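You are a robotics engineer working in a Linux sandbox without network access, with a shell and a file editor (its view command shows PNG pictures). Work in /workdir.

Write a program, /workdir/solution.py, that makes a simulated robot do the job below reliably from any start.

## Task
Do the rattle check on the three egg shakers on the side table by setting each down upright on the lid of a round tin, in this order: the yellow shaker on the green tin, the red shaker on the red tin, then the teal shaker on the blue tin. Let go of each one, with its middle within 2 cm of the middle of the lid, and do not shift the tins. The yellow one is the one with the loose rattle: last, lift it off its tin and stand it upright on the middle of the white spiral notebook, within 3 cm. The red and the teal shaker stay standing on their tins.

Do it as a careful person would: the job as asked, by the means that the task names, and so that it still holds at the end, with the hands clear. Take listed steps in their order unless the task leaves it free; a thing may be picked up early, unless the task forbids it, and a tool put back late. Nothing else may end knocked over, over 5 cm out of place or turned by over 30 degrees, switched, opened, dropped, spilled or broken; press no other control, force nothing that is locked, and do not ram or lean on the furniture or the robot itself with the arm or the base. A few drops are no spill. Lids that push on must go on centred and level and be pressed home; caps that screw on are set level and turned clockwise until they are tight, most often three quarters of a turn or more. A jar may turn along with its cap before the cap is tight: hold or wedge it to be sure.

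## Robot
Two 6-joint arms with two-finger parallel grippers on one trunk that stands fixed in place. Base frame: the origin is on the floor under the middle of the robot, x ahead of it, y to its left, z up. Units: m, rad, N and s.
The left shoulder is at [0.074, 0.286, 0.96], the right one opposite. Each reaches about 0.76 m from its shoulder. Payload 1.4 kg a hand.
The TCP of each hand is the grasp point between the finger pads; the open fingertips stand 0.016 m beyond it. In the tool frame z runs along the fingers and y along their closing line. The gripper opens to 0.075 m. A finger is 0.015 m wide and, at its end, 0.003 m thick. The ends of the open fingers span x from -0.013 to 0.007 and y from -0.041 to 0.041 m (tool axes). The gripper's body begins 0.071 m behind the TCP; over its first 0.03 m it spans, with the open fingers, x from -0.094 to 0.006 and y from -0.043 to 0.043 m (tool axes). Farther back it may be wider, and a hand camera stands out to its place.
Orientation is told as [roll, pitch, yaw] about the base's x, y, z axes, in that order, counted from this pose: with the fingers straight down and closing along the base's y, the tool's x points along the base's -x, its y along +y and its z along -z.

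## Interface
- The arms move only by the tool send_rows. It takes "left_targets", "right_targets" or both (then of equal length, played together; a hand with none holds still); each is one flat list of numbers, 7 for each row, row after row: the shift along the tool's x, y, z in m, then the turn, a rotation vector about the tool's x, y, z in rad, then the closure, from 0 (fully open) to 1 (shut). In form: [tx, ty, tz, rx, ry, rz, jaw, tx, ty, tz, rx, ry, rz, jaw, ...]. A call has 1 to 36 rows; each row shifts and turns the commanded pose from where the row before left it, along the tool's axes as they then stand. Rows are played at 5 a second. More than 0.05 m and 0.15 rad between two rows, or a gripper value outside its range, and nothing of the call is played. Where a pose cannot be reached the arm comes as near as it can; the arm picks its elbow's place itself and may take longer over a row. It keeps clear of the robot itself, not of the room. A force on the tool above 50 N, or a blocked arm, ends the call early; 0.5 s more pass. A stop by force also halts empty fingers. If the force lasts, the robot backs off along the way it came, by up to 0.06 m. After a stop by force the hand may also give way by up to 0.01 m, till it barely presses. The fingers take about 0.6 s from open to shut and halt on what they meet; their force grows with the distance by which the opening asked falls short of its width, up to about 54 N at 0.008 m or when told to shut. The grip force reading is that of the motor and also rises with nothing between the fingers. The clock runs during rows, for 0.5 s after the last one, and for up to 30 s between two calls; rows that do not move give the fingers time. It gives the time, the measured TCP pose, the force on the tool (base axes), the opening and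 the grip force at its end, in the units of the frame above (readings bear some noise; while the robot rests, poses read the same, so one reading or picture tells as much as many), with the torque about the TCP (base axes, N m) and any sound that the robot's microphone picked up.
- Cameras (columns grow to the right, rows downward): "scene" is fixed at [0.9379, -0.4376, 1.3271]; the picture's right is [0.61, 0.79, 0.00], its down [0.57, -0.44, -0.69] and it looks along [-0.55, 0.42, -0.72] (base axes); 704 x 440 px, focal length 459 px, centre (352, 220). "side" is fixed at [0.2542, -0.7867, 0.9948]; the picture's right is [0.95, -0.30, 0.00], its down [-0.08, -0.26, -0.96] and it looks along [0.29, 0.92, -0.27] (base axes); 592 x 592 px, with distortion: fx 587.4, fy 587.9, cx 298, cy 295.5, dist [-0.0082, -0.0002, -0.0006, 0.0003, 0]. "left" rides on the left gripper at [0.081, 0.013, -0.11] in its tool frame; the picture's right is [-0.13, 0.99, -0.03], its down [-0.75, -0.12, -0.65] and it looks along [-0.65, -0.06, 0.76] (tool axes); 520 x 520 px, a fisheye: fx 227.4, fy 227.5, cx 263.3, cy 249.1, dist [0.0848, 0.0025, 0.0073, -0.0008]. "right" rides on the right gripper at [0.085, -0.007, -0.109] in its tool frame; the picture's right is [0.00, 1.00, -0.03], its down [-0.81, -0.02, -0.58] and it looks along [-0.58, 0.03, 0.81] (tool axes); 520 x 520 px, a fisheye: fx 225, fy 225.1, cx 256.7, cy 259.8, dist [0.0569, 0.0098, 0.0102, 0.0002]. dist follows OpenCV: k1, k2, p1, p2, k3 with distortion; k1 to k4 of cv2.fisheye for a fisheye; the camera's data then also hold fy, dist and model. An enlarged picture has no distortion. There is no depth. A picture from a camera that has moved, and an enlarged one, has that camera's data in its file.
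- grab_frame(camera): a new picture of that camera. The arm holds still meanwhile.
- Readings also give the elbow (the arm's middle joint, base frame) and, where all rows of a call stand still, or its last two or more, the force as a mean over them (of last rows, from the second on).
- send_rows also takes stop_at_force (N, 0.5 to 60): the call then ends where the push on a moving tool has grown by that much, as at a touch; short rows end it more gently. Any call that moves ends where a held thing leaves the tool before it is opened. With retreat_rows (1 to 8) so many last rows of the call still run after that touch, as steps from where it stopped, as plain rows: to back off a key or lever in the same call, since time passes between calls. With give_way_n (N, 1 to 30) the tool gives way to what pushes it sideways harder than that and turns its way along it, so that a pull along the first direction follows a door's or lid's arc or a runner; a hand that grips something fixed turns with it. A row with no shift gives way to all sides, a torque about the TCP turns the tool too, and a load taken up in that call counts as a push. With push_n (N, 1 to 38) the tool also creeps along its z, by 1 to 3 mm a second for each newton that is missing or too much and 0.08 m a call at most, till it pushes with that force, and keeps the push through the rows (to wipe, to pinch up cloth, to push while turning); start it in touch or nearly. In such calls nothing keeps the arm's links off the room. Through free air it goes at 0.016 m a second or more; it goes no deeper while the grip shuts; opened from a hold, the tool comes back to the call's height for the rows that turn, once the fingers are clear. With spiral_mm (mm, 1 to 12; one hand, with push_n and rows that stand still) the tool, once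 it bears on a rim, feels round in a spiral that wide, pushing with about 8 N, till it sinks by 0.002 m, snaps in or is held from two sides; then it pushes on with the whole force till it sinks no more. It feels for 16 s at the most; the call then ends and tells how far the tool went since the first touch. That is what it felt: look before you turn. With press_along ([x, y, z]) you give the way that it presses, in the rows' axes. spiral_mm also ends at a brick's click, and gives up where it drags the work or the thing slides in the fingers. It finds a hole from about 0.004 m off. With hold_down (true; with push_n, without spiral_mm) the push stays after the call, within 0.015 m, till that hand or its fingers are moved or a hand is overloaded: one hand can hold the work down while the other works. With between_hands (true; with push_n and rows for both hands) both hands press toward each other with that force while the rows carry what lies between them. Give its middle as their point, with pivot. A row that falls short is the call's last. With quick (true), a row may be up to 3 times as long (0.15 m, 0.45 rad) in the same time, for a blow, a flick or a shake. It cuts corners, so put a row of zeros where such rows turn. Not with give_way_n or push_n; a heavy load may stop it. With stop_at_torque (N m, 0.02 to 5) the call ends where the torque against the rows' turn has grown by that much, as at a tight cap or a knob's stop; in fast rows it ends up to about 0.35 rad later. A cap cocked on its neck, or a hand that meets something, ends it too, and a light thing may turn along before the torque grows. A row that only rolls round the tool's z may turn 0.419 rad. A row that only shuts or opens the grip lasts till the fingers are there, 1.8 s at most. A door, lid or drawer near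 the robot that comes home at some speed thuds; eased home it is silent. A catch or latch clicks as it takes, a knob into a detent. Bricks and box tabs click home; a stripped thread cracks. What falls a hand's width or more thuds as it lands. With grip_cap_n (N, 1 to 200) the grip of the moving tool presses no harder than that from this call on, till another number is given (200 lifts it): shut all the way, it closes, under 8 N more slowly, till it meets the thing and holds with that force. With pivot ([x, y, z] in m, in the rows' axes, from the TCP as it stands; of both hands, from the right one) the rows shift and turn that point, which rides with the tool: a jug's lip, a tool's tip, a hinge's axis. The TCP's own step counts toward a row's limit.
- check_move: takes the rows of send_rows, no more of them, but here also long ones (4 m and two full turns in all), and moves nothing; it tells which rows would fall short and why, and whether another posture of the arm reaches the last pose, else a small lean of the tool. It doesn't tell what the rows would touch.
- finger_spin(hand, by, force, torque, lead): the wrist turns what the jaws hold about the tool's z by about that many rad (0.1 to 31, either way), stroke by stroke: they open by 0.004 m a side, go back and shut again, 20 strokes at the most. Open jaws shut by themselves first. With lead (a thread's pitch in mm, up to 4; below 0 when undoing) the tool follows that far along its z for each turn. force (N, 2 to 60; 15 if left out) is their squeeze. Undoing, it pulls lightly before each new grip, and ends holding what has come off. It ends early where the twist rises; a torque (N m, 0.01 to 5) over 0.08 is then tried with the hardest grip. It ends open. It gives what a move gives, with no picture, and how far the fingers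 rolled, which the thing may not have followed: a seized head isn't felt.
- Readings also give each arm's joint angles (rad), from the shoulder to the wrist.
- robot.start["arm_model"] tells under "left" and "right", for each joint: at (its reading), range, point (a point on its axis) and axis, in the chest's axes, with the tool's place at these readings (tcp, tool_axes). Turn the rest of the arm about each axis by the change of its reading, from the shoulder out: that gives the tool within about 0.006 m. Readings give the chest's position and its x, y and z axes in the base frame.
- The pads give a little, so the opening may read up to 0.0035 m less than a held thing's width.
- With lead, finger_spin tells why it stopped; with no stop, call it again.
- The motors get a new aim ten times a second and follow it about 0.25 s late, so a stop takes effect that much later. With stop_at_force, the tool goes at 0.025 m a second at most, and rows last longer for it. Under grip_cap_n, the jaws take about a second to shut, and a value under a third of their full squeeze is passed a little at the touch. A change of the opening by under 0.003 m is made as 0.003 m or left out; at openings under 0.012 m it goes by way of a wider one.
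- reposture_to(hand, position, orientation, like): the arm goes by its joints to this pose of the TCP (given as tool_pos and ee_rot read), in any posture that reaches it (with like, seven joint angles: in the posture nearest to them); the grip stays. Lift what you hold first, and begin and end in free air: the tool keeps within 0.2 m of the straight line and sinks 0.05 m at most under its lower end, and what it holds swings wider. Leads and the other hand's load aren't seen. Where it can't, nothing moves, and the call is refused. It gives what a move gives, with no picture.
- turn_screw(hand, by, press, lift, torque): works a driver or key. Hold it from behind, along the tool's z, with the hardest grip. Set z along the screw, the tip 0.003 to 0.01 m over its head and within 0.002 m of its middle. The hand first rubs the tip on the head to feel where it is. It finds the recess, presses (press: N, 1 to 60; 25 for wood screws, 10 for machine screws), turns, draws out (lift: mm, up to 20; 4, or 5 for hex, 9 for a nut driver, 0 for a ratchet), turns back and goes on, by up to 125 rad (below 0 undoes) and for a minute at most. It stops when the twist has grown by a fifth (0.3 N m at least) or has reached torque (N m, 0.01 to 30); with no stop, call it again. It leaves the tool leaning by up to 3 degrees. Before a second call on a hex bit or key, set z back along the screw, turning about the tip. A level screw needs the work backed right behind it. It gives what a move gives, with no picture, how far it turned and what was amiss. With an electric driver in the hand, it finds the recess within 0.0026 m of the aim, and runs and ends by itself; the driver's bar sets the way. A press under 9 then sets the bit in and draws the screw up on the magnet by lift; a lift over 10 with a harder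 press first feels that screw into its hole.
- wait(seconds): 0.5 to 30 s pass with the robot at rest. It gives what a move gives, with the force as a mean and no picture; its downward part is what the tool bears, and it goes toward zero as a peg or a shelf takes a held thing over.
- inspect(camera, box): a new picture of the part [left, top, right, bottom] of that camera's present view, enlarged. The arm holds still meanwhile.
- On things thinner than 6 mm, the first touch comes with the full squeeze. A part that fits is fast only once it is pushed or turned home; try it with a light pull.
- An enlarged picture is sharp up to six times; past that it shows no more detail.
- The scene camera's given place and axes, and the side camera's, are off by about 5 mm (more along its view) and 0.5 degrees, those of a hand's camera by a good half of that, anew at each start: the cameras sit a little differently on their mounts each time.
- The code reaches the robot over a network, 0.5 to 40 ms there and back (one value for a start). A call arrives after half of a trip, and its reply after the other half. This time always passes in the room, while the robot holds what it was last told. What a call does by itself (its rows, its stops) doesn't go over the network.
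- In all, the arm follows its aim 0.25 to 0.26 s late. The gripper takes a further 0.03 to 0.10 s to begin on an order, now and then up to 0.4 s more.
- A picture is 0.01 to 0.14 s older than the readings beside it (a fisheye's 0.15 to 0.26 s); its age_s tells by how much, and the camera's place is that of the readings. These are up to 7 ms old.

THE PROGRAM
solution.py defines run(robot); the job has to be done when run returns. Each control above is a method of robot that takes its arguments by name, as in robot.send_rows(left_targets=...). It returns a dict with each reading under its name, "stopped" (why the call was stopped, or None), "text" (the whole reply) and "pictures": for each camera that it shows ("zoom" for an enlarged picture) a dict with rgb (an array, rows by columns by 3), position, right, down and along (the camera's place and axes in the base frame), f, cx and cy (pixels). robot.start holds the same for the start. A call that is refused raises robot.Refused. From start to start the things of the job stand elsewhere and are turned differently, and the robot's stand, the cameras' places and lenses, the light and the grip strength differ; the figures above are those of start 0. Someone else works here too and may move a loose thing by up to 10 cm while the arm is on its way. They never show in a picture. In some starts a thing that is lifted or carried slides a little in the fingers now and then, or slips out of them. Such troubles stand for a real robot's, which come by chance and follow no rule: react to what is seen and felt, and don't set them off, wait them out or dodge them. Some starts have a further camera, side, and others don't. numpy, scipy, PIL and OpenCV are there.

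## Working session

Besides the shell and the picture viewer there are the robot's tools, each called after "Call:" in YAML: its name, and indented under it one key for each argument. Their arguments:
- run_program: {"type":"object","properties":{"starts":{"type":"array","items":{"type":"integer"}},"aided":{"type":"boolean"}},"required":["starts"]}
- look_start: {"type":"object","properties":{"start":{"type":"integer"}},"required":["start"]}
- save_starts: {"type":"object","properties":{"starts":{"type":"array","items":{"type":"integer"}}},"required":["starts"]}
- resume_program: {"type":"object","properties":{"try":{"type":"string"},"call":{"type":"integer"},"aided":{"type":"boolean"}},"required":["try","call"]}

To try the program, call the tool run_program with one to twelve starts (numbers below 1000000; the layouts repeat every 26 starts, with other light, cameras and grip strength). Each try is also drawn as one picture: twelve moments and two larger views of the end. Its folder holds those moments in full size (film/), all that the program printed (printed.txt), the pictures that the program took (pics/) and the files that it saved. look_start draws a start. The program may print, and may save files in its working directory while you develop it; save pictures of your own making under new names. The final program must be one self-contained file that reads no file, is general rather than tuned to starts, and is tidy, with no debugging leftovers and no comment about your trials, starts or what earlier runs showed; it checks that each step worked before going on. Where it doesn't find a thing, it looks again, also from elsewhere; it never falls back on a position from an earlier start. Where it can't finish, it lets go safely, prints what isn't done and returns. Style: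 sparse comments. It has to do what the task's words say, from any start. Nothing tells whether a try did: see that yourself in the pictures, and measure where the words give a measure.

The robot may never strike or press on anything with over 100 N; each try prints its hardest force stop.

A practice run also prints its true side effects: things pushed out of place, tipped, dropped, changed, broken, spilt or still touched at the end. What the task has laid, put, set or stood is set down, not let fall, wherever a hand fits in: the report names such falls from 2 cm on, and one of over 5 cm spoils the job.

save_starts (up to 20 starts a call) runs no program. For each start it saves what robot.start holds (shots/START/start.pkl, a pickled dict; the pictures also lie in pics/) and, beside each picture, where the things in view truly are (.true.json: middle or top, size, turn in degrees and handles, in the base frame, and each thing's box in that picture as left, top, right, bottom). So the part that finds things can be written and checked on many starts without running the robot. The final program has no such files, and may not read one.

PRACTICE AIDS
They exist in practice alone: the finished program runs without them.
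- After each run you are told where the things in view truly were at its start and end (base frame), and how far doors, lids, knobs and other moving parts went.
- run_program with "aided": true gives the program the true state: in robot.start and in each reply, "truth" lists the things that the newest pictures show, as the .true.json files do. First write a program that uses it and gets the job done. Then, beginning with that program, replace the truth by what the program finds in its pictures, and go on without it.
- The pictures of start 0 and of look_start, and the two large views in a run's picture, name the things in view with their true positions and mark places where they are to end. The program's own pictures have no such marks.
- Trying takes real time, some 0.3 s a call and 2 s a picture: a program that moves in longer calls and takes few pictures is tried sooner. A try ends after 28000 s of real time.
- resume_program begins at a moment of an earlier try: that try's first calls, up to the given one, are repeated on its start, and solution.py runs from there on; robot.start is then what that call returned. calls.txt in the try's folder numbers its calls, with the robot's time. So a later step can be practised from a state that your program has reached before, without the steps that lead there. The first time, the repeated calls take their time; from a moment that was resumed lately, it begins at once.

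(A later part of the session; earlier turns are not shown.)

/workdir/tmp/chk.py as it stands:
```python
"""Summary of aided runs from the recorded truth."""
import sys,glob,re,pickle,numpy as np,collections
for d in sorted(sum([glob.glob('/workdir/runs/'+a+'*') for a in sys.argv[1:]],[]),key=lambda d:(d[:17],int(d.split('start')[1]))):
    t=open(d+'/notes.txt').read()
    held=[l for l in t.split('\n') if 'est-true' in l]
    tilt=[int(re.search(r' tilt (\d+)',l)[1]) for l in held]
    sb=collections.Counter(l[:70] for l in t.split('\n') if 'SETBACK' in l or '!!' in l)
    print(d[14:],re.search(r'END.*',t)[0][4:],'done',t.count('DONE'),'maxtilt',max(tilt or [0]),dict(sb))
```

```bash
                pick = self.pick(hand, grip, egg, middle, axis)
                left = limit - extra - pick.cost
                place = self.place(hand, grip, egg, goal, left) if left > 0 else None
                if place:
                    limit = extra + pick.cost + place.cost
                    best = Plan(limit, hand, grip, pick.pose, place.pose, goal)
        return best

    def free_spots(self, egg):
        """Roomy places on the bare table among the things, the nearer ones first."""
        world, hull = self.world, ConvexHull(self.ground)
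        low, high = hull.min_bound - 0.01, hull.max_bound
        spots = np.mgrid[low[0]:high[0]:0.01, low[1]:high[1]:0.01].reshape(2, -1).T
        spots = spots[(spots @ hull.equations[:, :2].T + hull.equations[:, 2]).max(1) < 0.01]
        room = np.min([world.book_gap(spots) + 0.01 if name == BOOK else distance(spots, world.place(name)) - 0.03
                       for name in world.known - {egg}], 0)
        far = np.min([distance(spots, hand.kinematics.base) for hand in self.hands], 0)
        chosen = []
        for i in np.argsort(far - 4 * np.minimum(room, 0.07)):
            if room[i] > 0.04 and all(distance(spots[i], spot) > 0.07 for spot in chosen):
                chosen.append(spots[i])
        return chosen[:3]

    def plan(self, egg, goal):
        """The next move toward goal. It may end on a free spot, where the shaker is taken with another grip."""
        self.bound_room()
        middle, axis = self.world.place(egg), self.world.axis[egg]
        best = self.direct(egg, middle, axis, goal) if self.world.upright(egg) else None
        limit = (best.cost if best else HOPELESS) - DETOUR
        spots = self.free_spots(egg) if limit > 0 else []
        for lying in (False, True):
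            for spot in spots[:2 if lying else 3]:
                standing = Goal(TABLE, spot, UP)
                for way in directions([90], range(0, 360, 30)) if lying else [UP]:
                    via = Goal(TABLE, spot, way)
                    second = self.direct(egg, self.middle(via), way, standing if lying else goal, limit)
                    first = second and self.direct(egg, middle, axis, via, limit - second.cost)
                    if first:
                        best, limit = first, first.cost + second.cost
            limit = (best.cost if best else HOPELESS) - DETOUR
            if self.world.upright(egg) or limit <= 0:
                break
        return best

    def hover(self, hand, pose, egg):
        """The least height over pose at which the hand has room to err and its camera looks down on the spot."""
        heights = np.array([0.018, 0.03, 0.045, 0.06, 0.075])
        tcp, axes = pose[0] + np.outer(heights, UP), np.tile(pose[1], (len(heights), 1, 1))
        gap = (self.gaps(hand.balls(tcp, axes), [egg]) - hand.radii).min(1)
        good = (gap > 0.018) & (heights + (pose[1] @ hand.mount[0])[2] > 0.022)
        return heights[np.argmax(good)] if good.any() else heights[-1]

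'''+s[b:]
s=s.replace("HOPELESS = 60.0","HOPELESS, DETOUR = 60.0, 8.0\nAPPROACH = 0.09")
open(p,'w').write(s)
E
cat > src/f_job.py <<'E'


STEPS = [("yellow shaker", "green tin"), ("red shaker", "red tin"), ("teal shaker", "blue tin"), ("yellow shaker", BOOK)]


class Setback(Exception):
    """A step went otherwise than planned."""


class Job:
    def __init__(self, robot):
        self.robot, self.world = robot, World()
        self.hands = [Hand(robot, self.world, side) for side in SIDES]
        pictures = robot.start["pictures"]
        self.fixed = [View(pictures[name], name) for name in FIXED_CAMERAS if name in pictures]
        self.planner = Planner(self.world, self.hands)
        self.hand = self.grip = None
        self.open_steps = list(STEPS)

    def fixed_view(self, whole, names):
        """A new picture from a fixed camera, enlarged round the named things if there are any."""
        if names:
            eye, axes = self.world.camera(whole)
            around = np.concatenate([self.world.place(name) + ring_points([(0.12, 0)], UP, 8) for name in names])
            pixels = np.clip(whole.pixels((around - eye) @ axes), 0, whole.size)
            if np.ptp(pixels, axis=0).min() > 30:
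                box = [int(value) for value in (*pixels.min(0), *pixels.max(0))]
                return View(self.robot.inspect(camera=whole.source, box=box)["pictures"]["zoom"], whole.source)
        return View(self.robot.grab_frame(camera=whole.source)["pictures"][whole.source], whole.source)

    def take_in(self, views):
        self.world.observe(views)
        for view in views:
            self.world.observe_book(view)
        report(self, "all")  #dbg

    def look_round(self, names):
        views = [self.fixed_view(whole, names) for whole in self.fixed]
        views += [hand.view() for hand in self.hands if self.hand in (hand, None)]
        self.take_in(views)
        return views

    def look(self):
        view = self.hand.view()
        self.world.observe([view])
        if self.world.held:
            self.check_grip(view)
        report(self, "look")  #dbg

    def map_table(self, views):
        for view in views:
            if any(sight.view is view for sight in self.world.seen.values()) or (view is views[0] and self.world.seen):
                self.world.observe_wood(view)
        self.planner.bound_room()

    def survey(self):
        world, views = self.world, self.fixed + [hand.first_view for hand in self.hands]
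        self.take_in(views)
        for attempt in range(8):
            self.map_table(views)
            for egg in set(EGGS) - world.known if attempt else ():
                world.observe_attitude(views, egg)
            missing = set(EGGS + TINS + [BOOK]) - world.known
            if not missing:
                return
            places = [world.place(name) for name in sorted(world.known)]
            if places:
                middle = np.mean(places, 0)
                self.peer_at(middle if attempt < 2 else (middle + 2 * places[attempt % len(places)]) / 3, attempt, 0.2)
            else:
                eye, axes = world.camera(self.fixed[0])
                self.peer_at(eye + axes[:, 2] * (world.table - eye[2]) / axes[2, 2], attempt, 0.3)
            views = self.look_round([])
        raise Setback("not found: " + ", ".join(sorted(missing)))

    def peer_at(self, spot, attempt, height):
        """Brings a hand's camera over spot, from another side at each attempt."""
        options = []
        for hand in self.hands:
            out = unit((spot - hand.kinematics.base) * [1, 1, 0])
            shift = (0, 0.08, -0.08)[attempt % 3] * np.cross(UP, out)
            back, tilt = np.mgrid[0:0.25:0.04, 0.1:0.8:0.15].reshape(2, -1)
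            tcp = np.append(spot[:2], self.world.table + height) + shift - np.outer(back, out)
            axes = attitude(np.arctan2(out[1], out[0]), tilt)
            cost = self.planner.costs(hand, tcp, axes) + 10 * np.abs(back - 0.04) + (tilt - 0.4) ** 2
            cost += (hand is self.hand) * (2 if attempt % 3 == 2 else -1)
            best = np.argmin(cost)
            options.append((cost[best], hand, (tcp[best], axes[best])))
        cost, hand, pose = min(options, key=lambda option: option[0])
        if cost < HOPELESS:
            with suppress(Setback):
                self.use(hand, [pose])
                self.go(pose)

    def use(self, hand, poses):
        idle = self.hands[1 - self.hands.index(hand)]
        parking = self.planner.parking(idle, hand, poses)
        if parking is not None:
            note("  park", idle.side, parking[0])  #dbg
            self.hand = idle
            self.go(parking)
        self.hand = hand

    def go(self, pose, speed=0.14):
        way = self.planner.route(self.hand, pose, [self.world.held], self.grip)
        if way is None or not self.hand.travel(way, speed):
            raise Setback("the arm did not get where it should")

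    def nudge(self, shift, axes=None):
        if not self.hand.nudge(shift, axes):
            raise Setback("the hand was stopped")

    def find(self, egg):
        """Looks for a shaker till it is seen, and finds whether it stands or how it lies."""
        world = self.world
        for attempt in range(7):
            views = self.look_round(world.known if attempt % 2 == 0 else [])
            if egg not in world.seen:
                world.observe_attitude(views, egg)
            if egg in world.seen:
                world.observe_attitude([self.fixed_view(whole, [egg]) for whole in self.fixed] + views[-1:], egg)
                report(self, "found", egg)  #dbg
            if egg in world.seen:
                return
            self.peer_at(world.place(egg), attempt, 0.16)
        raise Setback(f"the {egg} is not to be seen")

    def take(self, egg, plan):
        """Comes down over the shaker by sight, in short steps, and grips it."""
        world, hand, axes = self.world, self.hand, plan.pick[1]
        planned = world.place(egg)
        self.go((plan.pick[0] + APPROACH * UP, axes))
        fine_steps = 0
        for _ in range(24):
            self.look()
            if egg not in world.seen or distance(world.place(egg), planned) > 0.02:
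                raise Setback(f"the {egg} is no longer where it was")
            goal = world.place(egg) - axes @ plan.grip.middle
            if np.inf > self.planner.costs(hand, goal[None], axes[None], [egg])[0] > plan.cost + 6:
                raise Setback(f"there is no room to take the {egg} so")
            lack = goal - hand.pose[0]
            height, aside = -lack[2], np.linalg.norm(lack[:2])
            note("   take lack", (lack @ axes * 1000).round(1), "deg", np.degrees(rotvec(axes @ hand.pose[1].T)).round(1))  #dbg
            if np.all(np.abs(lack @ axes) < np.array([0.003, 0.002, 0.0035]) * (1 + 0.1 * min(fine_steps, 6))):
                break
            fine_steps += height < 0.005
            if aside > 0.009 and height > 0.005:
                lack[2] = min(0, 0.06 - height)
            elif height > 0.014:
                lack[2] = -min(0.03, height - 0.009)
            self.nudge(lack * (1 if height > 0.005 else 0.7), axes if height > 0.014 else None)
        else:
            raise Setback(f"the hand does not settle on the {egg}")
        tcp, axes = hand.pose
        self.grip = Grip((world.place(egg) - tcp) @ axes * [1, 0, 1], world.axis[egg] @ axes)
        world.held = egg
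        hand.grip(1.0)
        self.look()

    def holds(self):
        return self.world.held and self.hand.width > 1.4 * EGG_RADIUS * self.world.egg_scale

    def check_grip(self, view):
        """Measures how the held shaker sits in the fingers."""
        egg, scale, (eye, axes) = self.world.held, self.world.egg_scale, self.hand.mount
        if not self.holds():
            raise Setback(f"the {egg} is not in the hand")
        outline = Outline(view, egg, (self.grip.middle - eye) @ axes / scale, self.grip.axis @ axes)
        middle = eye + axes @ outline.place * scale
        note("   held", round(outline.support, 2), round(outline.match, 2), (middle * 1000).round(1), self.hand.width)  #dbg
        if outline.likely:
            self.grip = Grip(middle, self.grip.axis)

    def underside(self, goal):
        """The held shaker's lowest level, under the point over which its middle will come to rest."""
        tcp, axes = self.hand.pose
        middle, axis, scale = tcp + axes @ self.grip.middle, axes @ self.grip.axis, self.world.egg_scale
        foot = middle - axis * scale * EGG_HEIGHT / 2 * (goal.axis[2] > 0.9)
        return np.append(foot[:2], middle[2] - scale * egg_rise(axis))

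    def carry(self, egg, goal):
        """Brings the held shaker over its place, following the place if that is moved."""
        for _ in range(5):
            stand, spot = self.planner.place(self.hand, self.grip, egg, goal), self.planner.spot(goal)
            if stand is None:
                raise Setback(f"the {goal.support} is out of reach with this grip")
            self.go((stand.pose[0] + UP * self.planner.hover(self.hand, stand.pose, egg), stand.pose[1]), 0.09)
            self.look()
            if goal.spot is None and goal.support not in self.world.seen:
                self.look_round([goal.support, *TINS])
            if distance(self.planner.spot(goal), spot) < 0.012:
                return stand
        raise Setback(f"the {goal.support} keeps moving")

    def lower(self, goal, stand):
        """Lowers the shaker by sight, then by feel. Tells whether it bears on the surface where it should."""
        hand, planned = self.hand, self.planner.spot(goal)
        for step in range(12):
            if distance(self.planner.spot(goal), planned) > 0.012:
                return False
            lack = self.planner.spot(goal) + stand.offset - self.underside(goal)
            gap, aside = -lack[2], np.linalg.norm(lack[:2])
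            note("   lower lack", (lack * 1000).round(1), "deg", np.degrees(rotvec(stand.pose[1] @ hand.pose[1].T)).round(1))  #dbg
            if gap < 0.018 and aside < 0.004 + 0.0007 * step:
                break
            self.nudge(np.append(0.7 * lack[:2], max(0.012 - gap, -0.03)), stand.pose[1] if gap > 0.018 else None)
            self.look()
        else:
            raise Setback(f"the hand does not settle over the {goal.support}")
        for _ in range(5):
            sunk = hand.press_down(gap)
            note("   press gap %.1f sunk %.1f" % (gap * 1000, sunk * 1000))  #dbg
            gap -= sunk
            if sunk < 0.0007 or gap < -0.009:
                break
        self.look()
        lack = self.planner.spot(goal) - self.underside(goal)
        note("   down", (lack * 1000).round(1))  #dbg
        return sunk < 0.0007 and abs(lack[2]) < 0.008 and np.linalg.norm(lack[:2]) < 0.017

    def let_go(self, support):
        tcp, axes = self.hand.pose
        self.world.put(self.world.held, tcp + axes @ self.grip.middle, axes @ self.grip.axis, support)
        self.grip = None
        self.hand.grip(0.0)

    def withdraw(self, height=0.15):
        rise = self.world.table + height - self.hand.pose[0][2]
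        if rise > 0.02:
            self.hand.follow([(self.hand.aim[0] + rise * UP, self.hand.aim[1])], 0.06)

    def set_down(self, egg, goal):
        if not any(self.lower(goal, self.carry(egg, goal)) for _ in range(3)):
            raise Setback(f"the {egg} does not come to rest on the {goal.support}")
        self.let_go(goal.support)
        self.look()
        self.withdraw()

    def transfer(self, egg, plan):
        """Makes one move. Tells whether the shaker is surely upright where it was let go."""
        stood = self.world.upright(egg)
        self.use(plan.hand, [plan.pick, plan.place])
        self.take(egg, plan)
        self.set_down(egg, plan.goal)
        self.look()
        return stood and egg in self.world.seen and distance(self.world.place(egg), self.planner.spot(plan.goal)) < 0.017

    def recover(self):
        """Leaves the hand empty, open and above the things."""
        egg = self.world.held
        if self.holds():
            axis = self.hand.pose[1] @ self.grip.axis
            axis = UP if axis[2] > 0.7 else unit(axis * [1, 1, 0])
            origin = Goal(self.world.rests_on[egg], self.world.place(egg)[:2], self.world.axis[egg])
            for goal in [origin] + [Goal(TABLE, spot, axis) for spot in self.planner.free_spots(egg)]:
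                with suppress(Setback):
                    if self.holds():
                        self.set_down(egg, goal)
        for _ in range(5):
            if not self.holds() or self.hand.press_down(0.05) < 0.001:
                break
        if self.world.held:
            self.let_go(TABLE)
        if self.hand:
            self.withdraw()

    def stands(self, egg, support):
        world = self.world
        off = distance(world.place(egg), world.place(support))
        return world.upright(egg) and world.rests_on[egg] == support and off < (0.022 if support == BOOK else 0.017)

    def accomplish(self, egg, support):
        trouble = f"the {egg} does not stay on the {support}"
        sure = self.world.upright(egg) and not self.stands(egg, support)
        for _ in range(14):
            if not sure:
                self.find(egg)
            if self.stands(egg, support):
                return
            plan = self.planner.plan(egg, Goal(support, None, UP))
            if plan is None:
                raise Setback(f"there is no safe way to bring the {egg} to the {support}")
            note("PLAN", egg, plan.goal.support, plan.goal.spot, plan.goal.axis.round(1), plan.hand.side, "cost %.1f tilt %.0f" % (plan.cost, np.degrees(np.arccos(-plan.pick[1][2, 2]))), "place tilt %.0f" % np.degrees(np.arccos(-plan.place[1][2, 2])), (plan.grip.middle * 1000).round(1))  #dbg
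            try:
                sure = self.transfer(egg, plan)
            except Setback as setback:
                sure, trouble = False, str(setback)
                note("SETBACK", setback)  #dbg
                self.recover()
        raise Setback(trouble)

    def work(self):
        self.survey()
        for _ in range(3):
            while self.open_steps:
                self.accomplish(*self.open_steps[0])
                note("DONE", self.open_steps[0])  #dbg
                del self.open_steps[0]
            self.withdraw(0.22)
            self.look_round(self.world.known)
            doubtful = [step for step in STEPS[1:] if step[0] not in self.world.seen or not self.stands(*step)]
            for egg, _ in doubtful:
                self.find(egg)
            self.open_steps = [step for step in doubtful if not self.stands(*step)]
            if not self.open_steps:
                return
        raise Setback("the shakers do not stay in their places")


def run(robot):
    robot = Recorder(robot)  #dbg
    job = Job(robot)
    try:
        job.work()
    except (Setback, robot.Refused) as trouble:
        with suppress(robot.Refused):
            job.recover()
        print("Stopped:", trouble)
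        for egg, support in job.open_steps:
            print(f"Not done: the {egg} on the {support}")
    finally:  #dbg
        robot.close()  #dbg
E
python3 - <<'E'
p='/workdir/tmp/dbg.py';s=open(p).read()
s=s.replace("def report(job,tag):","def report(job,tag,egg=None):")
s=s.replace("""np.linalg.norm(t['centre']-h.pose[0]));o+=f" | egg {t['centre']} tilt {t['tilt']}\"""","""np.linalg.norm(t['centre']-(w.place(egg) if egg else h.pose[0])));o+=f" | egg {t['centre']} tilt {t['tilt']}"
        if egg: o+=f" est tilt {np.degrees(np.arccos(w.axis[egg][2])):.0f} on {w.rests_on[egg]} err {((w.place(egg)-t['centre'])*1000).round(1)}\"""")
s=s.replace(" arm {(w.state[w.part[h.side]]*[1e3,1e3,1e3,57.3,57.3,57.3]).round(1)}"," off {((h.pose[0]-h.read[0])*1000).round(0)}")
s=s.replace("""            r=getattr(s.robot,name)(**kw);""","""            r=s.tamper(name,kw) or getattr(s.robot,name)(**kw);""")
s=s.replace("    def close(s):","""    def tamper(s,name,kw):
        key=[k for k in kw if k.endswith('_targets')]
        if not DROP or not key or len(kw)>1: return
        rows=np.reshape(kw[key[0]],(-1,7))
        if rows[0,6]<1 or np.linalg.norm(rows[:,:3],axis=1).sum()<0.09: return
        rng=REC.setdefault('rng',np.random.default_rng(DROP+int(abs(s.start['pictures']['scene']['position'][1])*1e4)))
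        REC.setdefault('due',rng.integers(4));REC['due']-=1
        if REC['due']!=-1: return
        n=rng.integers(3,len(rows)-1);rows=rows[:n+1].copy();rows[-1,6]=0.15
        s.robot.send_rows(**{key[0]:[float(x) for x in rows.ravel()]})
        r=dict(s.robot.send_rows(**{key[0]:[0,0,0,0,0,0,1]*4}));r['stopped']='test drop';return r
    def close(s):""")
s+="DROP=0\n"
open(p,'w').write(s)
E
tmp/build.sh
```

```text
1531 solution.py
```

Call:
run_program:
  starts: [11,12,21,22,23,24,25]
  aided: true

```text
start 11: the program ran to its end; ended at 126 s after 104 calls; force stops 0; side effects: none; picture: runs/012_start11/film.png
truly, at the start (base frame, m): egg shaker middle [0.493, -0.092, 0.642], turned -46.0 degrees; flux tin middle [0.557, 0.008, 0.624], turned -61.0 degrees; egg shaker middle [0.561, -0.165, 0.642], turned -33.0 degrees; tip cleaner tin middle [0.679, -0.098, 0.624], turned -26.0 degrees; egg shaker middle [0.542, 0.202, 0.642], turned -44.0 degrees; fader grease tin middle [0.645, 0.105, 0.624], turned -29.0 degrees; spiral notebook middle [0.397, 0.068, 0.619], turned -42.0 degrees; booth microphone plug middle [0.702, -0.229, 0.64], turned -13.0 degrees
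truly, at the end (base frame, m): egg shaker middle [0.395, 0.067, 0.655], turned -20.0 degrees; flux tin middle [0.557, 0.007, 0.624], turned -61.0 degrees; egg shaker middle [0.687, -0.1, 0.665], turned -28.0 degrees; tip cleaner tin middle [0.679, -0.098, 0.624], turned -26.0 degrees; egg shaker middle [0.644, 0.103, 0.665], turned -47.0 degrees; fader grease tin middle [0.645, 0.105, 0.624], turned -29.0 degrees; spiral notebook middle [0.397, 0.068, 0.619], turned -42.0 degrees
truly, parts that move: booth microphone plug latch turns from 0 (shut) to 11 (open) degrees: -0 at the start, -0 to -0 on the way, -0 at the end

start 12: the program ran to its end; ended at 167 s after 135 calls; force stops 0; side effects: none; picture: runs/012_start12/film.png
truly, at the start (base frame, m): egg shaker middle [0.461, -0.094, 0.653], turned -77.0 degrees; flux tin middle [0.545, 0.001, 0.635], turned -62.0 degrees; egg shaker middle [0.6, -0.204, 0.653], turned 103.0 degrees; tip cleaner tin middle [0.686, 0.017, 0.635], turned -151.0 degrees; egg shaker middle [0.563, 0.195, 0.653], turned 95.0 degrees; fader grease tin middle [0.658, 0.091, 0.635], turned -35.0 degrees; spiral notebook middle [0.391, 0.089, 0.63], turned -51.0 degrees
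truly, at the end (base frame, m): egg shaker middle [0.395, 0.092, 0.666], turned -62.0 degrees; flux tin middle [0.546, 0.001, 0.635], turned -62.0 degrees; egg shaker middle [0.685, 0.015, 0.677], turned 122.0 degrees; tip cleaner tin middle [0.687, 0.017, 0.635], turned -151.0 degrees; egg shaker middle [0.676, 0.087, 0.677], turned 99.0 degrees; fader grease tin middle [0.659, 0.091, 0.635], turned -35.0 degrees; spiral notebook middle [0.391, 0.089, 0.63], turned -51.0 degrees
truly, parts that move: booth microphone plug latch turns from 0 (shut) to 11 (open) degrees: -0 at the start, -0 to -0 on the way, -0 at the end

start 21: the program ran to its end; ended at 127 s after 102 calls; force stops 0; side effects: none; picture: runs/012_start21/film.png
truly, at the start (base frame, m): egg shaker middle [0.46, -0.107, 0.648], turned -69.0 degrees; flux tin middle [0.554, -0.026, 0.629], turned -45.0 degrees; egg shaker middle [0.566, -0.193, 0.648], turned -66.0 degrees; tip cleaner tin middle [0.656, -0.118, 0.629], turned -46.0 degrees; egg shaker middle [0.559, 0.188, 0.648], turned -49.0 degrees; fader grease tin middle [0.661, 0.089, 0.629], turned -66.0 degrees; spiral notebook middle [0.408, 0.064, 0.624], turned -47.0 degrees; booth microphone plug middle [0.709, -0.295, 0.646], turned -55.0 degrees
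truly, at the end (base frame, m): egg shaker middle [0.412, 0.058, 0.66], turned -38.0 degrees; flux tin middle [0.554, -0.026, 0.629], turned -45.0 degrees; egg shaker middle [0.659, -0.118, 0.671], turned -62.0 degrees; tip cleaner tin middle [0.656, -0.118, 0.629], turned -46.0 degrees; egg shaker middle [0.665, 0.087, 0.671], turned -54.0 degrees; fader grease tin middle [0.661, 0.089, 0.629], turned -66.0 degrees; spiral notebook middle [0.408, 0.064, 0.624], turned -47.0 degrees
truly, parts that move: booth microphone plug latch turns from 0 (shut) to 11 (open) degrees: -0 at the start, -0 to -0 on the way, -0 at the end

start 22: the program ran to its end; ended at 127 s after 106 calls; force stops 0; side effects: none; picture: runs/012_start22/film.png
truly, at the start (base frame, m): egg shaker middle [0.448, -0.115, 0.586], turned -23.0 degrees; flux tin middle [0.581, -0.033, 0.57], turned -56.0 degrees; egg shaker middle [0.575, -0.242, 0.586], turned -48.0 degrees; tip cleaner tin middle [0.593, -0.138, 0.57], turned -108.0 degrees; egg shaker middle [0.523, 0.12, 0.586], turned -115.0 degrees; fader grease tin middle [0.668, -0.002, 0.57], turned -45.0 degrees; spiral notebook middle [0.403, 0.028, 0.565], turned -51.0 degrees; booth microphone plug middle [0.665, -0.322, 0.568], turned -46.0 degrees
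truly, at the end (base frame, m): egg shaker middle [0.419, 0.03, 0.598], turned -8.0 degrees; flux tin middle [0.581, -0.033, 0.57], turned -56.0 degrees; egg shaker middle [0.603, -0.134, 0.608], turned -38.0 degrees; tip cleaner tin middle [0.593, -0.138, 0.57], turned -108.0 degrees; egg shaker middle [0.664, -0.001, 0.608], turned -124.0 degrees; fader grease tin middle [0.668, -0.002, 0.57], turned -45.0 degrees; spiral notebook middle [0.403, 0.028, 0.565], turned -51.0 degrees
truly, parts that move: booth microphone plug latch turns from 0 (shut) to 11 (open) degrees: -0 at the start, -0 to -0 on the way, -0 at the end

start 23: the program ran to its end; ended at 125 s after 101 calls; force stops 0; side effects: none; picture: runs/012_start23/film.png
truly, at the start (base frame, m): egg shaker middle [0.574, -0.133, 0.641], turned 39.0 degrees; flux tin middle [0.643, -0.104, 0.623], turned 97.0 degrees; egg shaker middle [0.69, -0.323, 0.641], turned 115.0 degrees; tip cleaner tin middle [0.738, -0.133, 0.623], turned 51.0 degrees; egg shaker middle [0.601, 0.082, 0.641], turned -113.0 degrees; fader grease tin middle [0.705, 0.029, 0.623], turned -127.0 degrees; spiral notebook middle [0.439, -0.023, 0.618], turned 122.0 degrees
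truly, at the end (base frame, m): egg shaker middle [0.443, -0.017, 0.653], turned 53.0 degrees; flux tin middle [0.645, -0.103, 0.623], turned 97.0 degrees; egg shaker middle [0.74, -0.135, 0.663], turned 120.0 degrees; tip cleaner tin middle [0.74, -0.133, 0.623], turned 51.0 degrees; egg shaker middle [0.707, 0.027, 0.663], turned -119.0 degrees; fader grease tin middle [0.705, 0.029, 0.623], turned -127.0 degrees; spiral notebook middle [0.439, -0.023, 0.618], turned 122.0 degrees
truly, parts that move: booth microphone plug latch turns from 0 (shut) to 11 (open) degrees: -0 at the start, -0 to -0 on the way, -0 at the end

start 24: the program ran to its end; ended at 263 s after 193 calls; force stops 0; side effects: none; picture: runs/012_start24/film.png
truly, at the start (base frame, m): egg shaker middle [0.453, -0.216, 0.58], turned 25.0 degrees; flux tin middle [0.566, -0.096, 0.564], turned -80.0 degrees; egg shaker middle [0.563, -0.276, 0.58], turned -83.0 degrees; tip cleaner tin middle [0.667, -0.174, 0.564], turned 153.0 degrees; egg shaker middle [0.525, 0.041, 0.58], turned 78.0 degrees; fader grease tin middle [0.642, -0.046, 0.564], turned -173.0 degrees; spiral notebook middle [0.375, -0.036, 0.559], turned -46.0 degrees; booth microphone plug latch middle [0.623, -0.441, 0.573], turned to -0.0 degrees (shut 0.0, open 11.0); booth microphone plug middle [0.617, -0.447, 0.563], turned -20.0 degrees
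truly, at the end (base frame, m): egg shaker middle [0.385, -0.027, 0.592], turned 49.0 degrees; flux tin middle [0.566, -0.095, 0.564], turned -80.0 degrees; egg shaker middle [0.679, -0.173, 0.601], turned -78.0 degrees; tip cleaner tin middle [0.671, -0.173, 0.564], turned 153.0 degrees; egg shaker middle [0.652, -0.04, 0.601], turned 157.0 degrees; fader grease tin middle [0.643, -0.045, 0.564], turned -173.0 degrees; spiral notebook middle [0.374, -0.035, 0.559], turned -46.0 degrees
truly, parts that move: booth microphone plug latch turns from 0 (shut) to 11 (open) degrees: -0 at the start, -0 to -0 on the way, -0 at the end

start 25: the program ran to its end; ended at 347 s after 129 calls; force stops 0; side effects: shaker teal tipped; picture: runs/012_start25/film.png
truly, at the start (base frame, m): egg shaker middle [0.465, 0.012, 0.637], turned -30.0 degrees; flux tin middle [0.513, 0.091, 0.619], turned -55.0 degrees; egg shaker middle [0.544, -0.083, 0.637], turned -35.0 degrees; tip cleaner tin middle [0.643, 0.01, 0.619], turned -49.0 degrees; egg shaker middle [0.49, 0.301, 0.637], turned -39.0 degrees; fader grease tin middle [0.597, 0.204, 0.619], turned -38.0 degrees; spiral notebook middle [0.362, 0.154, 0.614], turned -42.0 degrees
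truly, at the end (base frame, m): egg shaker middle [0.521, 0.097, 0.66], turned -25.0 degrees; flux tin middle [0.513, 0.091, 0.619], turned -55.0 degrees; egg shaker middle [0.646, 0.008, 0.66], turned 0.0 degrees; tip cleaner tin middle [0.643, 0.01, 0.619], turned -49.0 degrees; egg shaker middle [0.49, 0.248, 0.629], turned 10.0 degrees; fader grease tin middle [0.597, 0.204, 0.619], turned -38.0 degrees; spiral notebook middle [0.362, 0.154, 0.614], turned -42.0 degrees; phone charger middle [0.299, 0.557, 0.479], turned -39.0 degrees; earbud case middle [0.841, 0.017, 0.615], turned -39.0 degrees
truly, parts that move: booth microphone plug latch turns from 0 (shut) to 11 (open) degrees: -0 at the start, -0 to -0 on the way, -0 at the end
Stopped: there is no safe way to bring the teal shaker to the blue tin
Not done: the teal shaker on the blue tin
Not done: the yellow shaker on the notebook
```

```bash
cd /workdir && ls && ls runs | tail -20 && python3 tmp/chk.py 012 && wc -l src/*.py
```

```text
pics
runs
shots
solution.py
src
start0
tmp
009_start11
009_start12
009_start13
009_start14
009_start15
009_start16
009_start17
009_start18
009_start19
009_start20
009_start8
010_start11
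011_start12
012_start11
012_start12
012_start21
012_start22
012_start23
012_start24
012_start25
012_start11 time 125.9 calls 104 cpu 19 done 4 maxtilt 2 {}
012_start12 time 167.4 calls 135 cpu 28 done 4 maxtilt 7 {'SETBACK the hand was stopped': 1}
012_start21 time 126.6 calls 102 cpu 20 done 4 maxtilt 4 {}
012_start22 time 127.0 calls 106 cpu 20 done 4 maxtilt 4 {}
012_start23 time 124.6 calls 101 cpu 21 done 4 maxtilt 7 {}
012_start24 time 262.8 calls 193 cpu 59 done 4 maxtilt 104 {'   !! cut short stopped in row 12 (right hand): the held thing left th': 1, 'SETBACK the arm did not get where it should': 1}
012_start25 time 345.9 calls 129 cpu 243 done 2 maxtilt 1 {'   !! cut short stopped in row 6 (left hand): the held thing left the ': 1, 'SETBACK the arm did not get where it should': 8, 'SETBACK the teal shaker is no longer where it was': 3, 'SETBACK there is no room to take the teal shaker so': 1}
   97 src/a_kin.py
  430 src/b_vision.py
  283 src/c_world.py
  126 src/d_hand.py
  227 src/e_plan.py
  322 src/f_job.py
 1485 total
```

```bash
cd /workdir && cat src/f_job.py
```

```text
STEPS = [("yellow shaker", "green tin"), ("red shaker", "red tin"), ("teal shaker", "blue tin"), ("yellow shaker", BOOK)]


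class Setback(Exception):
    """A step went otherwise than planned."""


class Job:
    def __init__(self, robot):
        self.robot, self.world = robot, World()
        self.hands = [Hand(robot, self.world, side) for side in SIDES]
        pictures = robot.start["pictures"]
        self.fixed = [View(pictures[name], name) for name in FIXED_CAMERAS if name in pictures]
        self.planner = Planner(self.world, self.hands)
        self.hand = self.grip = None
        self.open_steps = list(STEPS)

    def fixed_view(self, whole, names):
        """A new picture from a fixed camera, enlarged round the named things if there are any."""
        if names:
            eye, axes = self.world.camera(whole)
            around = np.concatenate([self.world.place(name) + ring_points([(0.12, 0)], UP, 8) for name in names])
            pixels = np.clip(whole.pixels((around - eye) @ axes), 0, whole.size)
            if np.ptp(pixels, axis=0).min() > 30:
                box = [int(value) for value in (*pixels.min(0), *pixels.max(0))]
                return View(self.robot.inspect(camera=whole.source, box=box)["pictures"]["zoom"], whole.source)
        return View(self.robot.grab_frame(camera=whole.source)["pictures"][whole.source], whole.source)

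    def take_in(self, views):
        self.world.observe(views)
        for view in views:
            self.world.observe_book(view)
        report(self, "all")  #dbg

    def look_round(self, names):
        views = [self.fixed_view(whole, names) for whole in self.fixed]
        views += [hand.view() for hand in self.hands if self.hand in (hand, None)]
        self.take_in(views)
        return views

    def look(self):
        view = self.hand.view()
        self.world.observe([view])
        if self.world.held:
            self.check_grip(view)
        report(self, "look")  #dbg

    def map_table(self, views):
        for view in views:
            if any(sight.view is view for sight in self.world.seen.values()) or (view is views[0] and self.world.seen):
                self.world.observe_wood(view)
        self.planner.bound_room()

    def survey(self):
        world, views = self.world, self.fixed + [hand.first_view for hand in self.hands]
        self.take_in(views)
        for attempt in range(8):
            self.map_table(views)
            for egg in set(EGGS) - world.known if attempt else ():
                world.observe_attitude(views, egg)
            missing = set(EGGS + TINS + [BOOK]) - world.known
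            if not missing:
                return
            places = [world.place(name) for name in sorted(world.known)]
            if places:
                middle = np.mean(places, 0)
                self.peer_at(middle if attempt < 2 else (middle + 2 * places[attempt % len(places)]) / 3, attempt, 0.2)
            else:
                eye, axes = world.camera(self.fixed[0])
                self.peer_at(eye + axes[:, 2] * (world.table - eye[2]) / axes[2, 2], attempt, 0.3)
            views = self.look_round([])
        raise Setback("not found: " + ", ".join(sorted(missing)))

    def peer_at(self, spot, attempt, height):
        """Brings a hand's camera over spot, from another side at each attempt."""
        options = []
        for hand in self.hands:
            out = unit((spot - hand.kinematics.base) * [1, 1, 0])
            shift = (0, 0.08, -0.08)[attempt % 3] * np.cross(UP, out)
            back, tilt = np.mgrid[0:0.25:0.04, 0.1:0.8:0.15].reshape(2, -1)
            tcp = np.append(spot[:2], self.world.table + height) + shift - np.outer(back, out)
            axes = attitude(np.arctan2(out[1], out[0]), tilt)
            cost = self.planner.costs(hand, tcp, axes) + 10 * np.abs(back - 0.04) + (tilt - 0.4) ** 2
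            cost += (hand is self.hand) * (2 if attempt % 3 == 2 else -1)
            best = np.argmin(cost)
            options.append((cost[best], hand, (tcp[best], axes[best])))
        cost, hand, pose = min(options, key=lambda option: option[0])
        if cost < HOPELESS:
            with suppress(Setback):
                self.use(hand, [pose])
                self.go(pose)

    def use(self, hand, poses):
        idle = self.hands[1 - self.hands.index(hand)]
        parking = self.planner.parking(idle, hand, poses)
        if parking is not None:
            note("  park", idle.side, parking[0])  #dbg
            self.hand = idle
            self.go(parking)
        self.hand = hand

    def go(self, pose, speed=0.14):
        way = self.planner.route(self.hand, pose, [self.world.held], self.grip)
        if way is None or not self.hand.travel(way, speed):
            raise Setback("the arm did not get where it should")

    def nudge(self, shift, axes=None):
        if not self.hand.nudge(shift, axes):
            raise Setback("the hand was stopped")

    def find(self, egg):
        """Looks for a shaker till it is seen, and finds whether it stands or how it lies."""
        world = self.world
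        for attempt in range(7):
            views = self.look_round(world.known if attempt % 2 == 0 else [])
            if egg not in world.seen:
                world.observe_attitude(views, egg)
            if egg in world.seen:
                world.observe_attitude([self.fixed_view(whole, [egg]) for whole in self.fixed] + views[-1:], egg)
                report(self, "found", egg)  #dbg
            if egg in world.seen:
                return
            self.peer_at(world.place(egg), attempt, 0.16)
        raise Setback(f"the {egg} is not to be seen")

    def take(self, egg, plan):
        """Comes down over the shaker by sight, in short steps, and grips it."""
        world, hand, axes = self.world, self.hand, plan.pick[1]
        planned = world.place(egg)
        self.go((plan.pick[0] + APPROACH * UP, axes))
        fine_steps = 0
        for _ in range(24):
            self.look()
            if egg not in world.seen or distance(world.place(egg), planned) > 0.02:
                raise Setback(f"the {egg} is no longer where it was")
            goal = world.place(egg) - axes @ plan.grip.middle
            if np.inf > self.planner.costs(hand, goal[None], axes[None], [egg])[0] > plan.cost + 6:
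                raise Setback(f"there is no room to take the {egg} so")
            lack = goal - hand.pose[0]
            height, aside = -lack[2], np.linalg.norm(lack[:2])
            note("   take lack", (lack @ axes * 1000).round(1), "deg", np.degrees(rotvec(axes @ hand.pose[1].T)).round(1))  #dbg
            if np.all(np.abs(lack @ axes) < np.array([0.003, 0.002, 0.0035]) * (1 + 0.1 * min(fine_steps, 6))):
                break
            fine_steps += height < 0.005
            if aside > 0.009 and height > 0.005:
                lack[2] = min(0, 0.06 - height)
            elif height > 0.014:
                lack[2] = -min(0.03, height - 0.009)
            self.nudge(lack * (1 if height > 0.005 else 0.7), axes if height > 0.014 else None)
        else:
            raise Setback(f"the hand does not settle on the {egg}")
        tcp, axes = hand.pose
        self.grip = Grip((world.place(egg) - tcp) @ axes * [1, 0, 1], world.axis[egg] @ axes)
        world.held = egg
        hand.grip(1.0)
        self.look()

    def holds(self):
        return self.world.held and self.hand.width > 1.4 * EGG_RADIUS * self.world.egg_scale

    def check_grip(self, view):
        """Measures how the held shaker sits in the fingers."""
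        egg, scale, (eye, axes) = self.world.held, self.world.egg_scale, self.hand.mount
        if not self.holds():
            raise Setback(f"the {egg} is not in the hand")
        outline = Outline(view, egg, (self.grip.middle - eye) @ axes / scale, self.grip.axis @ axes)
        middle = eye + axes @ outline.place * scale
        note("   held", round(outline.support, 2), round(outline.match, 2), (middle * 1000).round(1), self.hand.width)  #dbg
        if outline.likely:
            self.grip = Grip(middle, self.grip.axis)

    def underside(self, goal):
        """The held shaker's lowest level, under the point over which its middle will come to rest."""
        tcp, axes = self.hand.pose
        middle, axis, scale = tcp + axes @ self.grip.middle, axes @ self.grip.axis, self.world.egg_scale
        foot = middle - axis * scale * EGG_HEIGHT / 2 * (goal.axis[2] > 0.9)
        return np.append(foot[:2], middle[2] - scale * egg_rise(axis))

    def carry(self, egg, goal):
        """Brings the held shaker over its place, following the place if that is moved."""
        for _ in range(5):
            stand, spot = self.planner.place(self.hand, self.grip, egg, goal), self.planner.spot(goal)
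            if stand is None:
                raise Setback(f"the {goal.support} is out of reach with this grip")
            self.go((stand.pose[0] + UP * self.planner.hover(self.hand, stand.pose, egg), stand.pose[1]), 0.09)
            self.look()
            if goal.spot is None and goal.support not in self.world.seen:
                self.look_round([goal.support, *TINS])
            if distance(self.planner.spot(goal), spot) < 0.012:
                return stand
        raise Setback(f"the {goal.support} keeps moving")

    def lower(self, goal, stand):
        """Lowers the shaker by sight, then by feel. Tells whether it bears on the surface where it should."""
        hand, planned = self.hand, self.planner.spot(goal)
        for step in range(12):
            if distance(self.planner.spot(goal), planned) > 0.012:
                return False
            lack = self.planner.spot(goal) + stand.offset - self.underside(goal)
            gap, aside = -lack[2], np.linalg.norm(lack[:2])
            note("   lower lack", (lack * 1000).round(1), "deg", np.degrees(rotvec(stand.pose[1] @ hand.pose[1].T)).round(1))  #dbg
            if gap < 0.018 and aside < 0.004 + 0.0007 * step:
                break
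            self.nudge(np.append(0.7 * lack[:2], max(0.012 - gap, -0.03)), stand.pose[1] if gap > 0.018 else None)
            self.look()
        else:
            raise Setback(f"the hand does not settle over the {goal.support}")
        for _ in range(5):
            sunk = hand.press_down(gap)
            note("   press gap %.1f sunk %.1f" % (gap * 1000, sunk * 1000))  #dbg
            gap -= sunk
            if sunk < 0.0007 or gap < -0.009:
                break
        self.look()
        lack = self.planner.spot(goal) - self.underside(goal)
        note("   down", (lack * 1000).round(1))  #dbg
        return sunk < 0.0007 and abs(lack[2]) < 0.008 and np.linalg.norm(lack[:2]) < 0.017

    def let_go(self, support):
        tcp, axes = self.hand.pose
        self.world.put(self.world.held, tcp + axes @ self.grip.middle, axes @ self.grip.axis, support)
        self.grip = None
        self.hand.grip(0.0)

    def withdraw(self, height=0.15):
        rise = self.world.table + height - self.hand.pose[0][2]
        if rise > 0.02:
            self.hand.follow([(self.hand.aim[0] + rise * UP, self.hand.aim[1])], 0.06)

    def set_down(self, egg, goal):
        if not any(self.lower(goal, self.carry(egg, goal)) for _ in range(3)):
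            raise Setback(f"the {egg} does not come to rest on the {goal.support}")
        self.let_go(goal.support)
        self.look()
        self.withdraw()

    def transfer(self, egg, plan):
        """Makes one move. Tells whether the shaker is surely upright where it was let go."""
        stood = self.world.upright(egg)
        self.use(plan.hand, [plan.pick, plan.place])
        self.take(egg, plan)
        self.set_down(egg, plan.goal)
        self.look()
        return stood and egg in self.world.seen and distance(self.world.place(egg), self.planner.spot(plan.goal)) < 0.017

    def recover(self):
        """Leaves the hand empty, open and above the things."""
        egg = self.world.held
        if self.holds():
            axis = self.hand.pose[1] @ self.grip.axis
            axis = UP if axis[2] > 0.7 else unit(axis * [1, 1, 0])
            origin = Goal(self.world.rests_on[egg], self.world.place(egg)[:2], self.world.axis[egg])
            for goal in [origin] + [Goal(TABLE, spot, axis) for spot in self.planner.free_spots(egg)]:
                with suppress(Setback):
                    if self.holds():
                        self.set_down(egg, goal)
        for _ in range(5):
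            if not self.holds() or self.hand.press_down(0.05) < 0.001:
                break
        if self.world.held:
            self.let_go(TABLE)
        if self.hand:
            self.withdraw()

    def stands(self, egg, support):
        world = self.world
        off = distance(world.place(egg), world.place(support))
        return world.upright(egg) and world.rests_on[egg] == support and off < (0.022 if support == BOOK else 0.017)

    def accomplish(self, egg, support):
        trouble = f"the {egg} does not stay on the {support}"
        sure = self.world.upright(egg) and not self.stands(egg, support)
        for _ in range(14):
            if not sure:
                self.find(egg)
            if self.stands(egg, support):
                return
            plan = self.planner.plan(egg, Goal(support, None, UP))
            if plan is None:
                raise Setback(f"there is no safe way to bring the {egg} to the {support}")
            note("PLAN", egg, plan.goal.support, plan.goal.spot, plan.goal.axis.round(1), plan.hand.side, "cost %.1f tilt %.0f" % (plan.cost, np.degrees(np.arccos(-plan.pick[1][2, 2]))), "place tilt %.0f" % np.degrees(np.arccos(-plan.place[1][2, 2])), (plan.grip.middle * 1000).round(1))  #dbg
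            try:
                sure = self.transfer(egg, plan)
            except Setback as setback:
                sure, trouble = False, str(setback)
                note("SETBACK", setback)  #dbg
                self.recover()
        raise Setback(trouble)

    def work(self):
        self.survey()
        for _ in range(3):
            while self.open_steps:
                self.accomplish(*self.open_steps[0])
                note("DONE", self.open_steps[0])  #dbg
                del self.open_steps[0]
            self.withdraw(0.22)
            self.look_round(self.world.known)
            doubtful = [step for step in STEPS[1:] if step[0] not in self.world.seen or not self.stands(*step)]
            for egg, _ in doubtful:
                self.find(egg)
            self.open_steps = [step for step in doubtful if not self.stands(*step)]
            if not self.open_steps:
                return
        raise Setback("the shakers do not stay in their places")


def run(robot):
    robot = Recorder(robot)  #dbg
    job = Job(robot)
    try:
        job.work()
    except (Setback, robot.Refused) as trouble:
        with suppress(robot.Refused):
            job.recover()
        print("Stopped:", trouble)
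        for egg, support in job.open_steps:
            print(f"Not done: the {egg} on the {support}")
    finally:  #dbg
        robot.close()  #dbg
```

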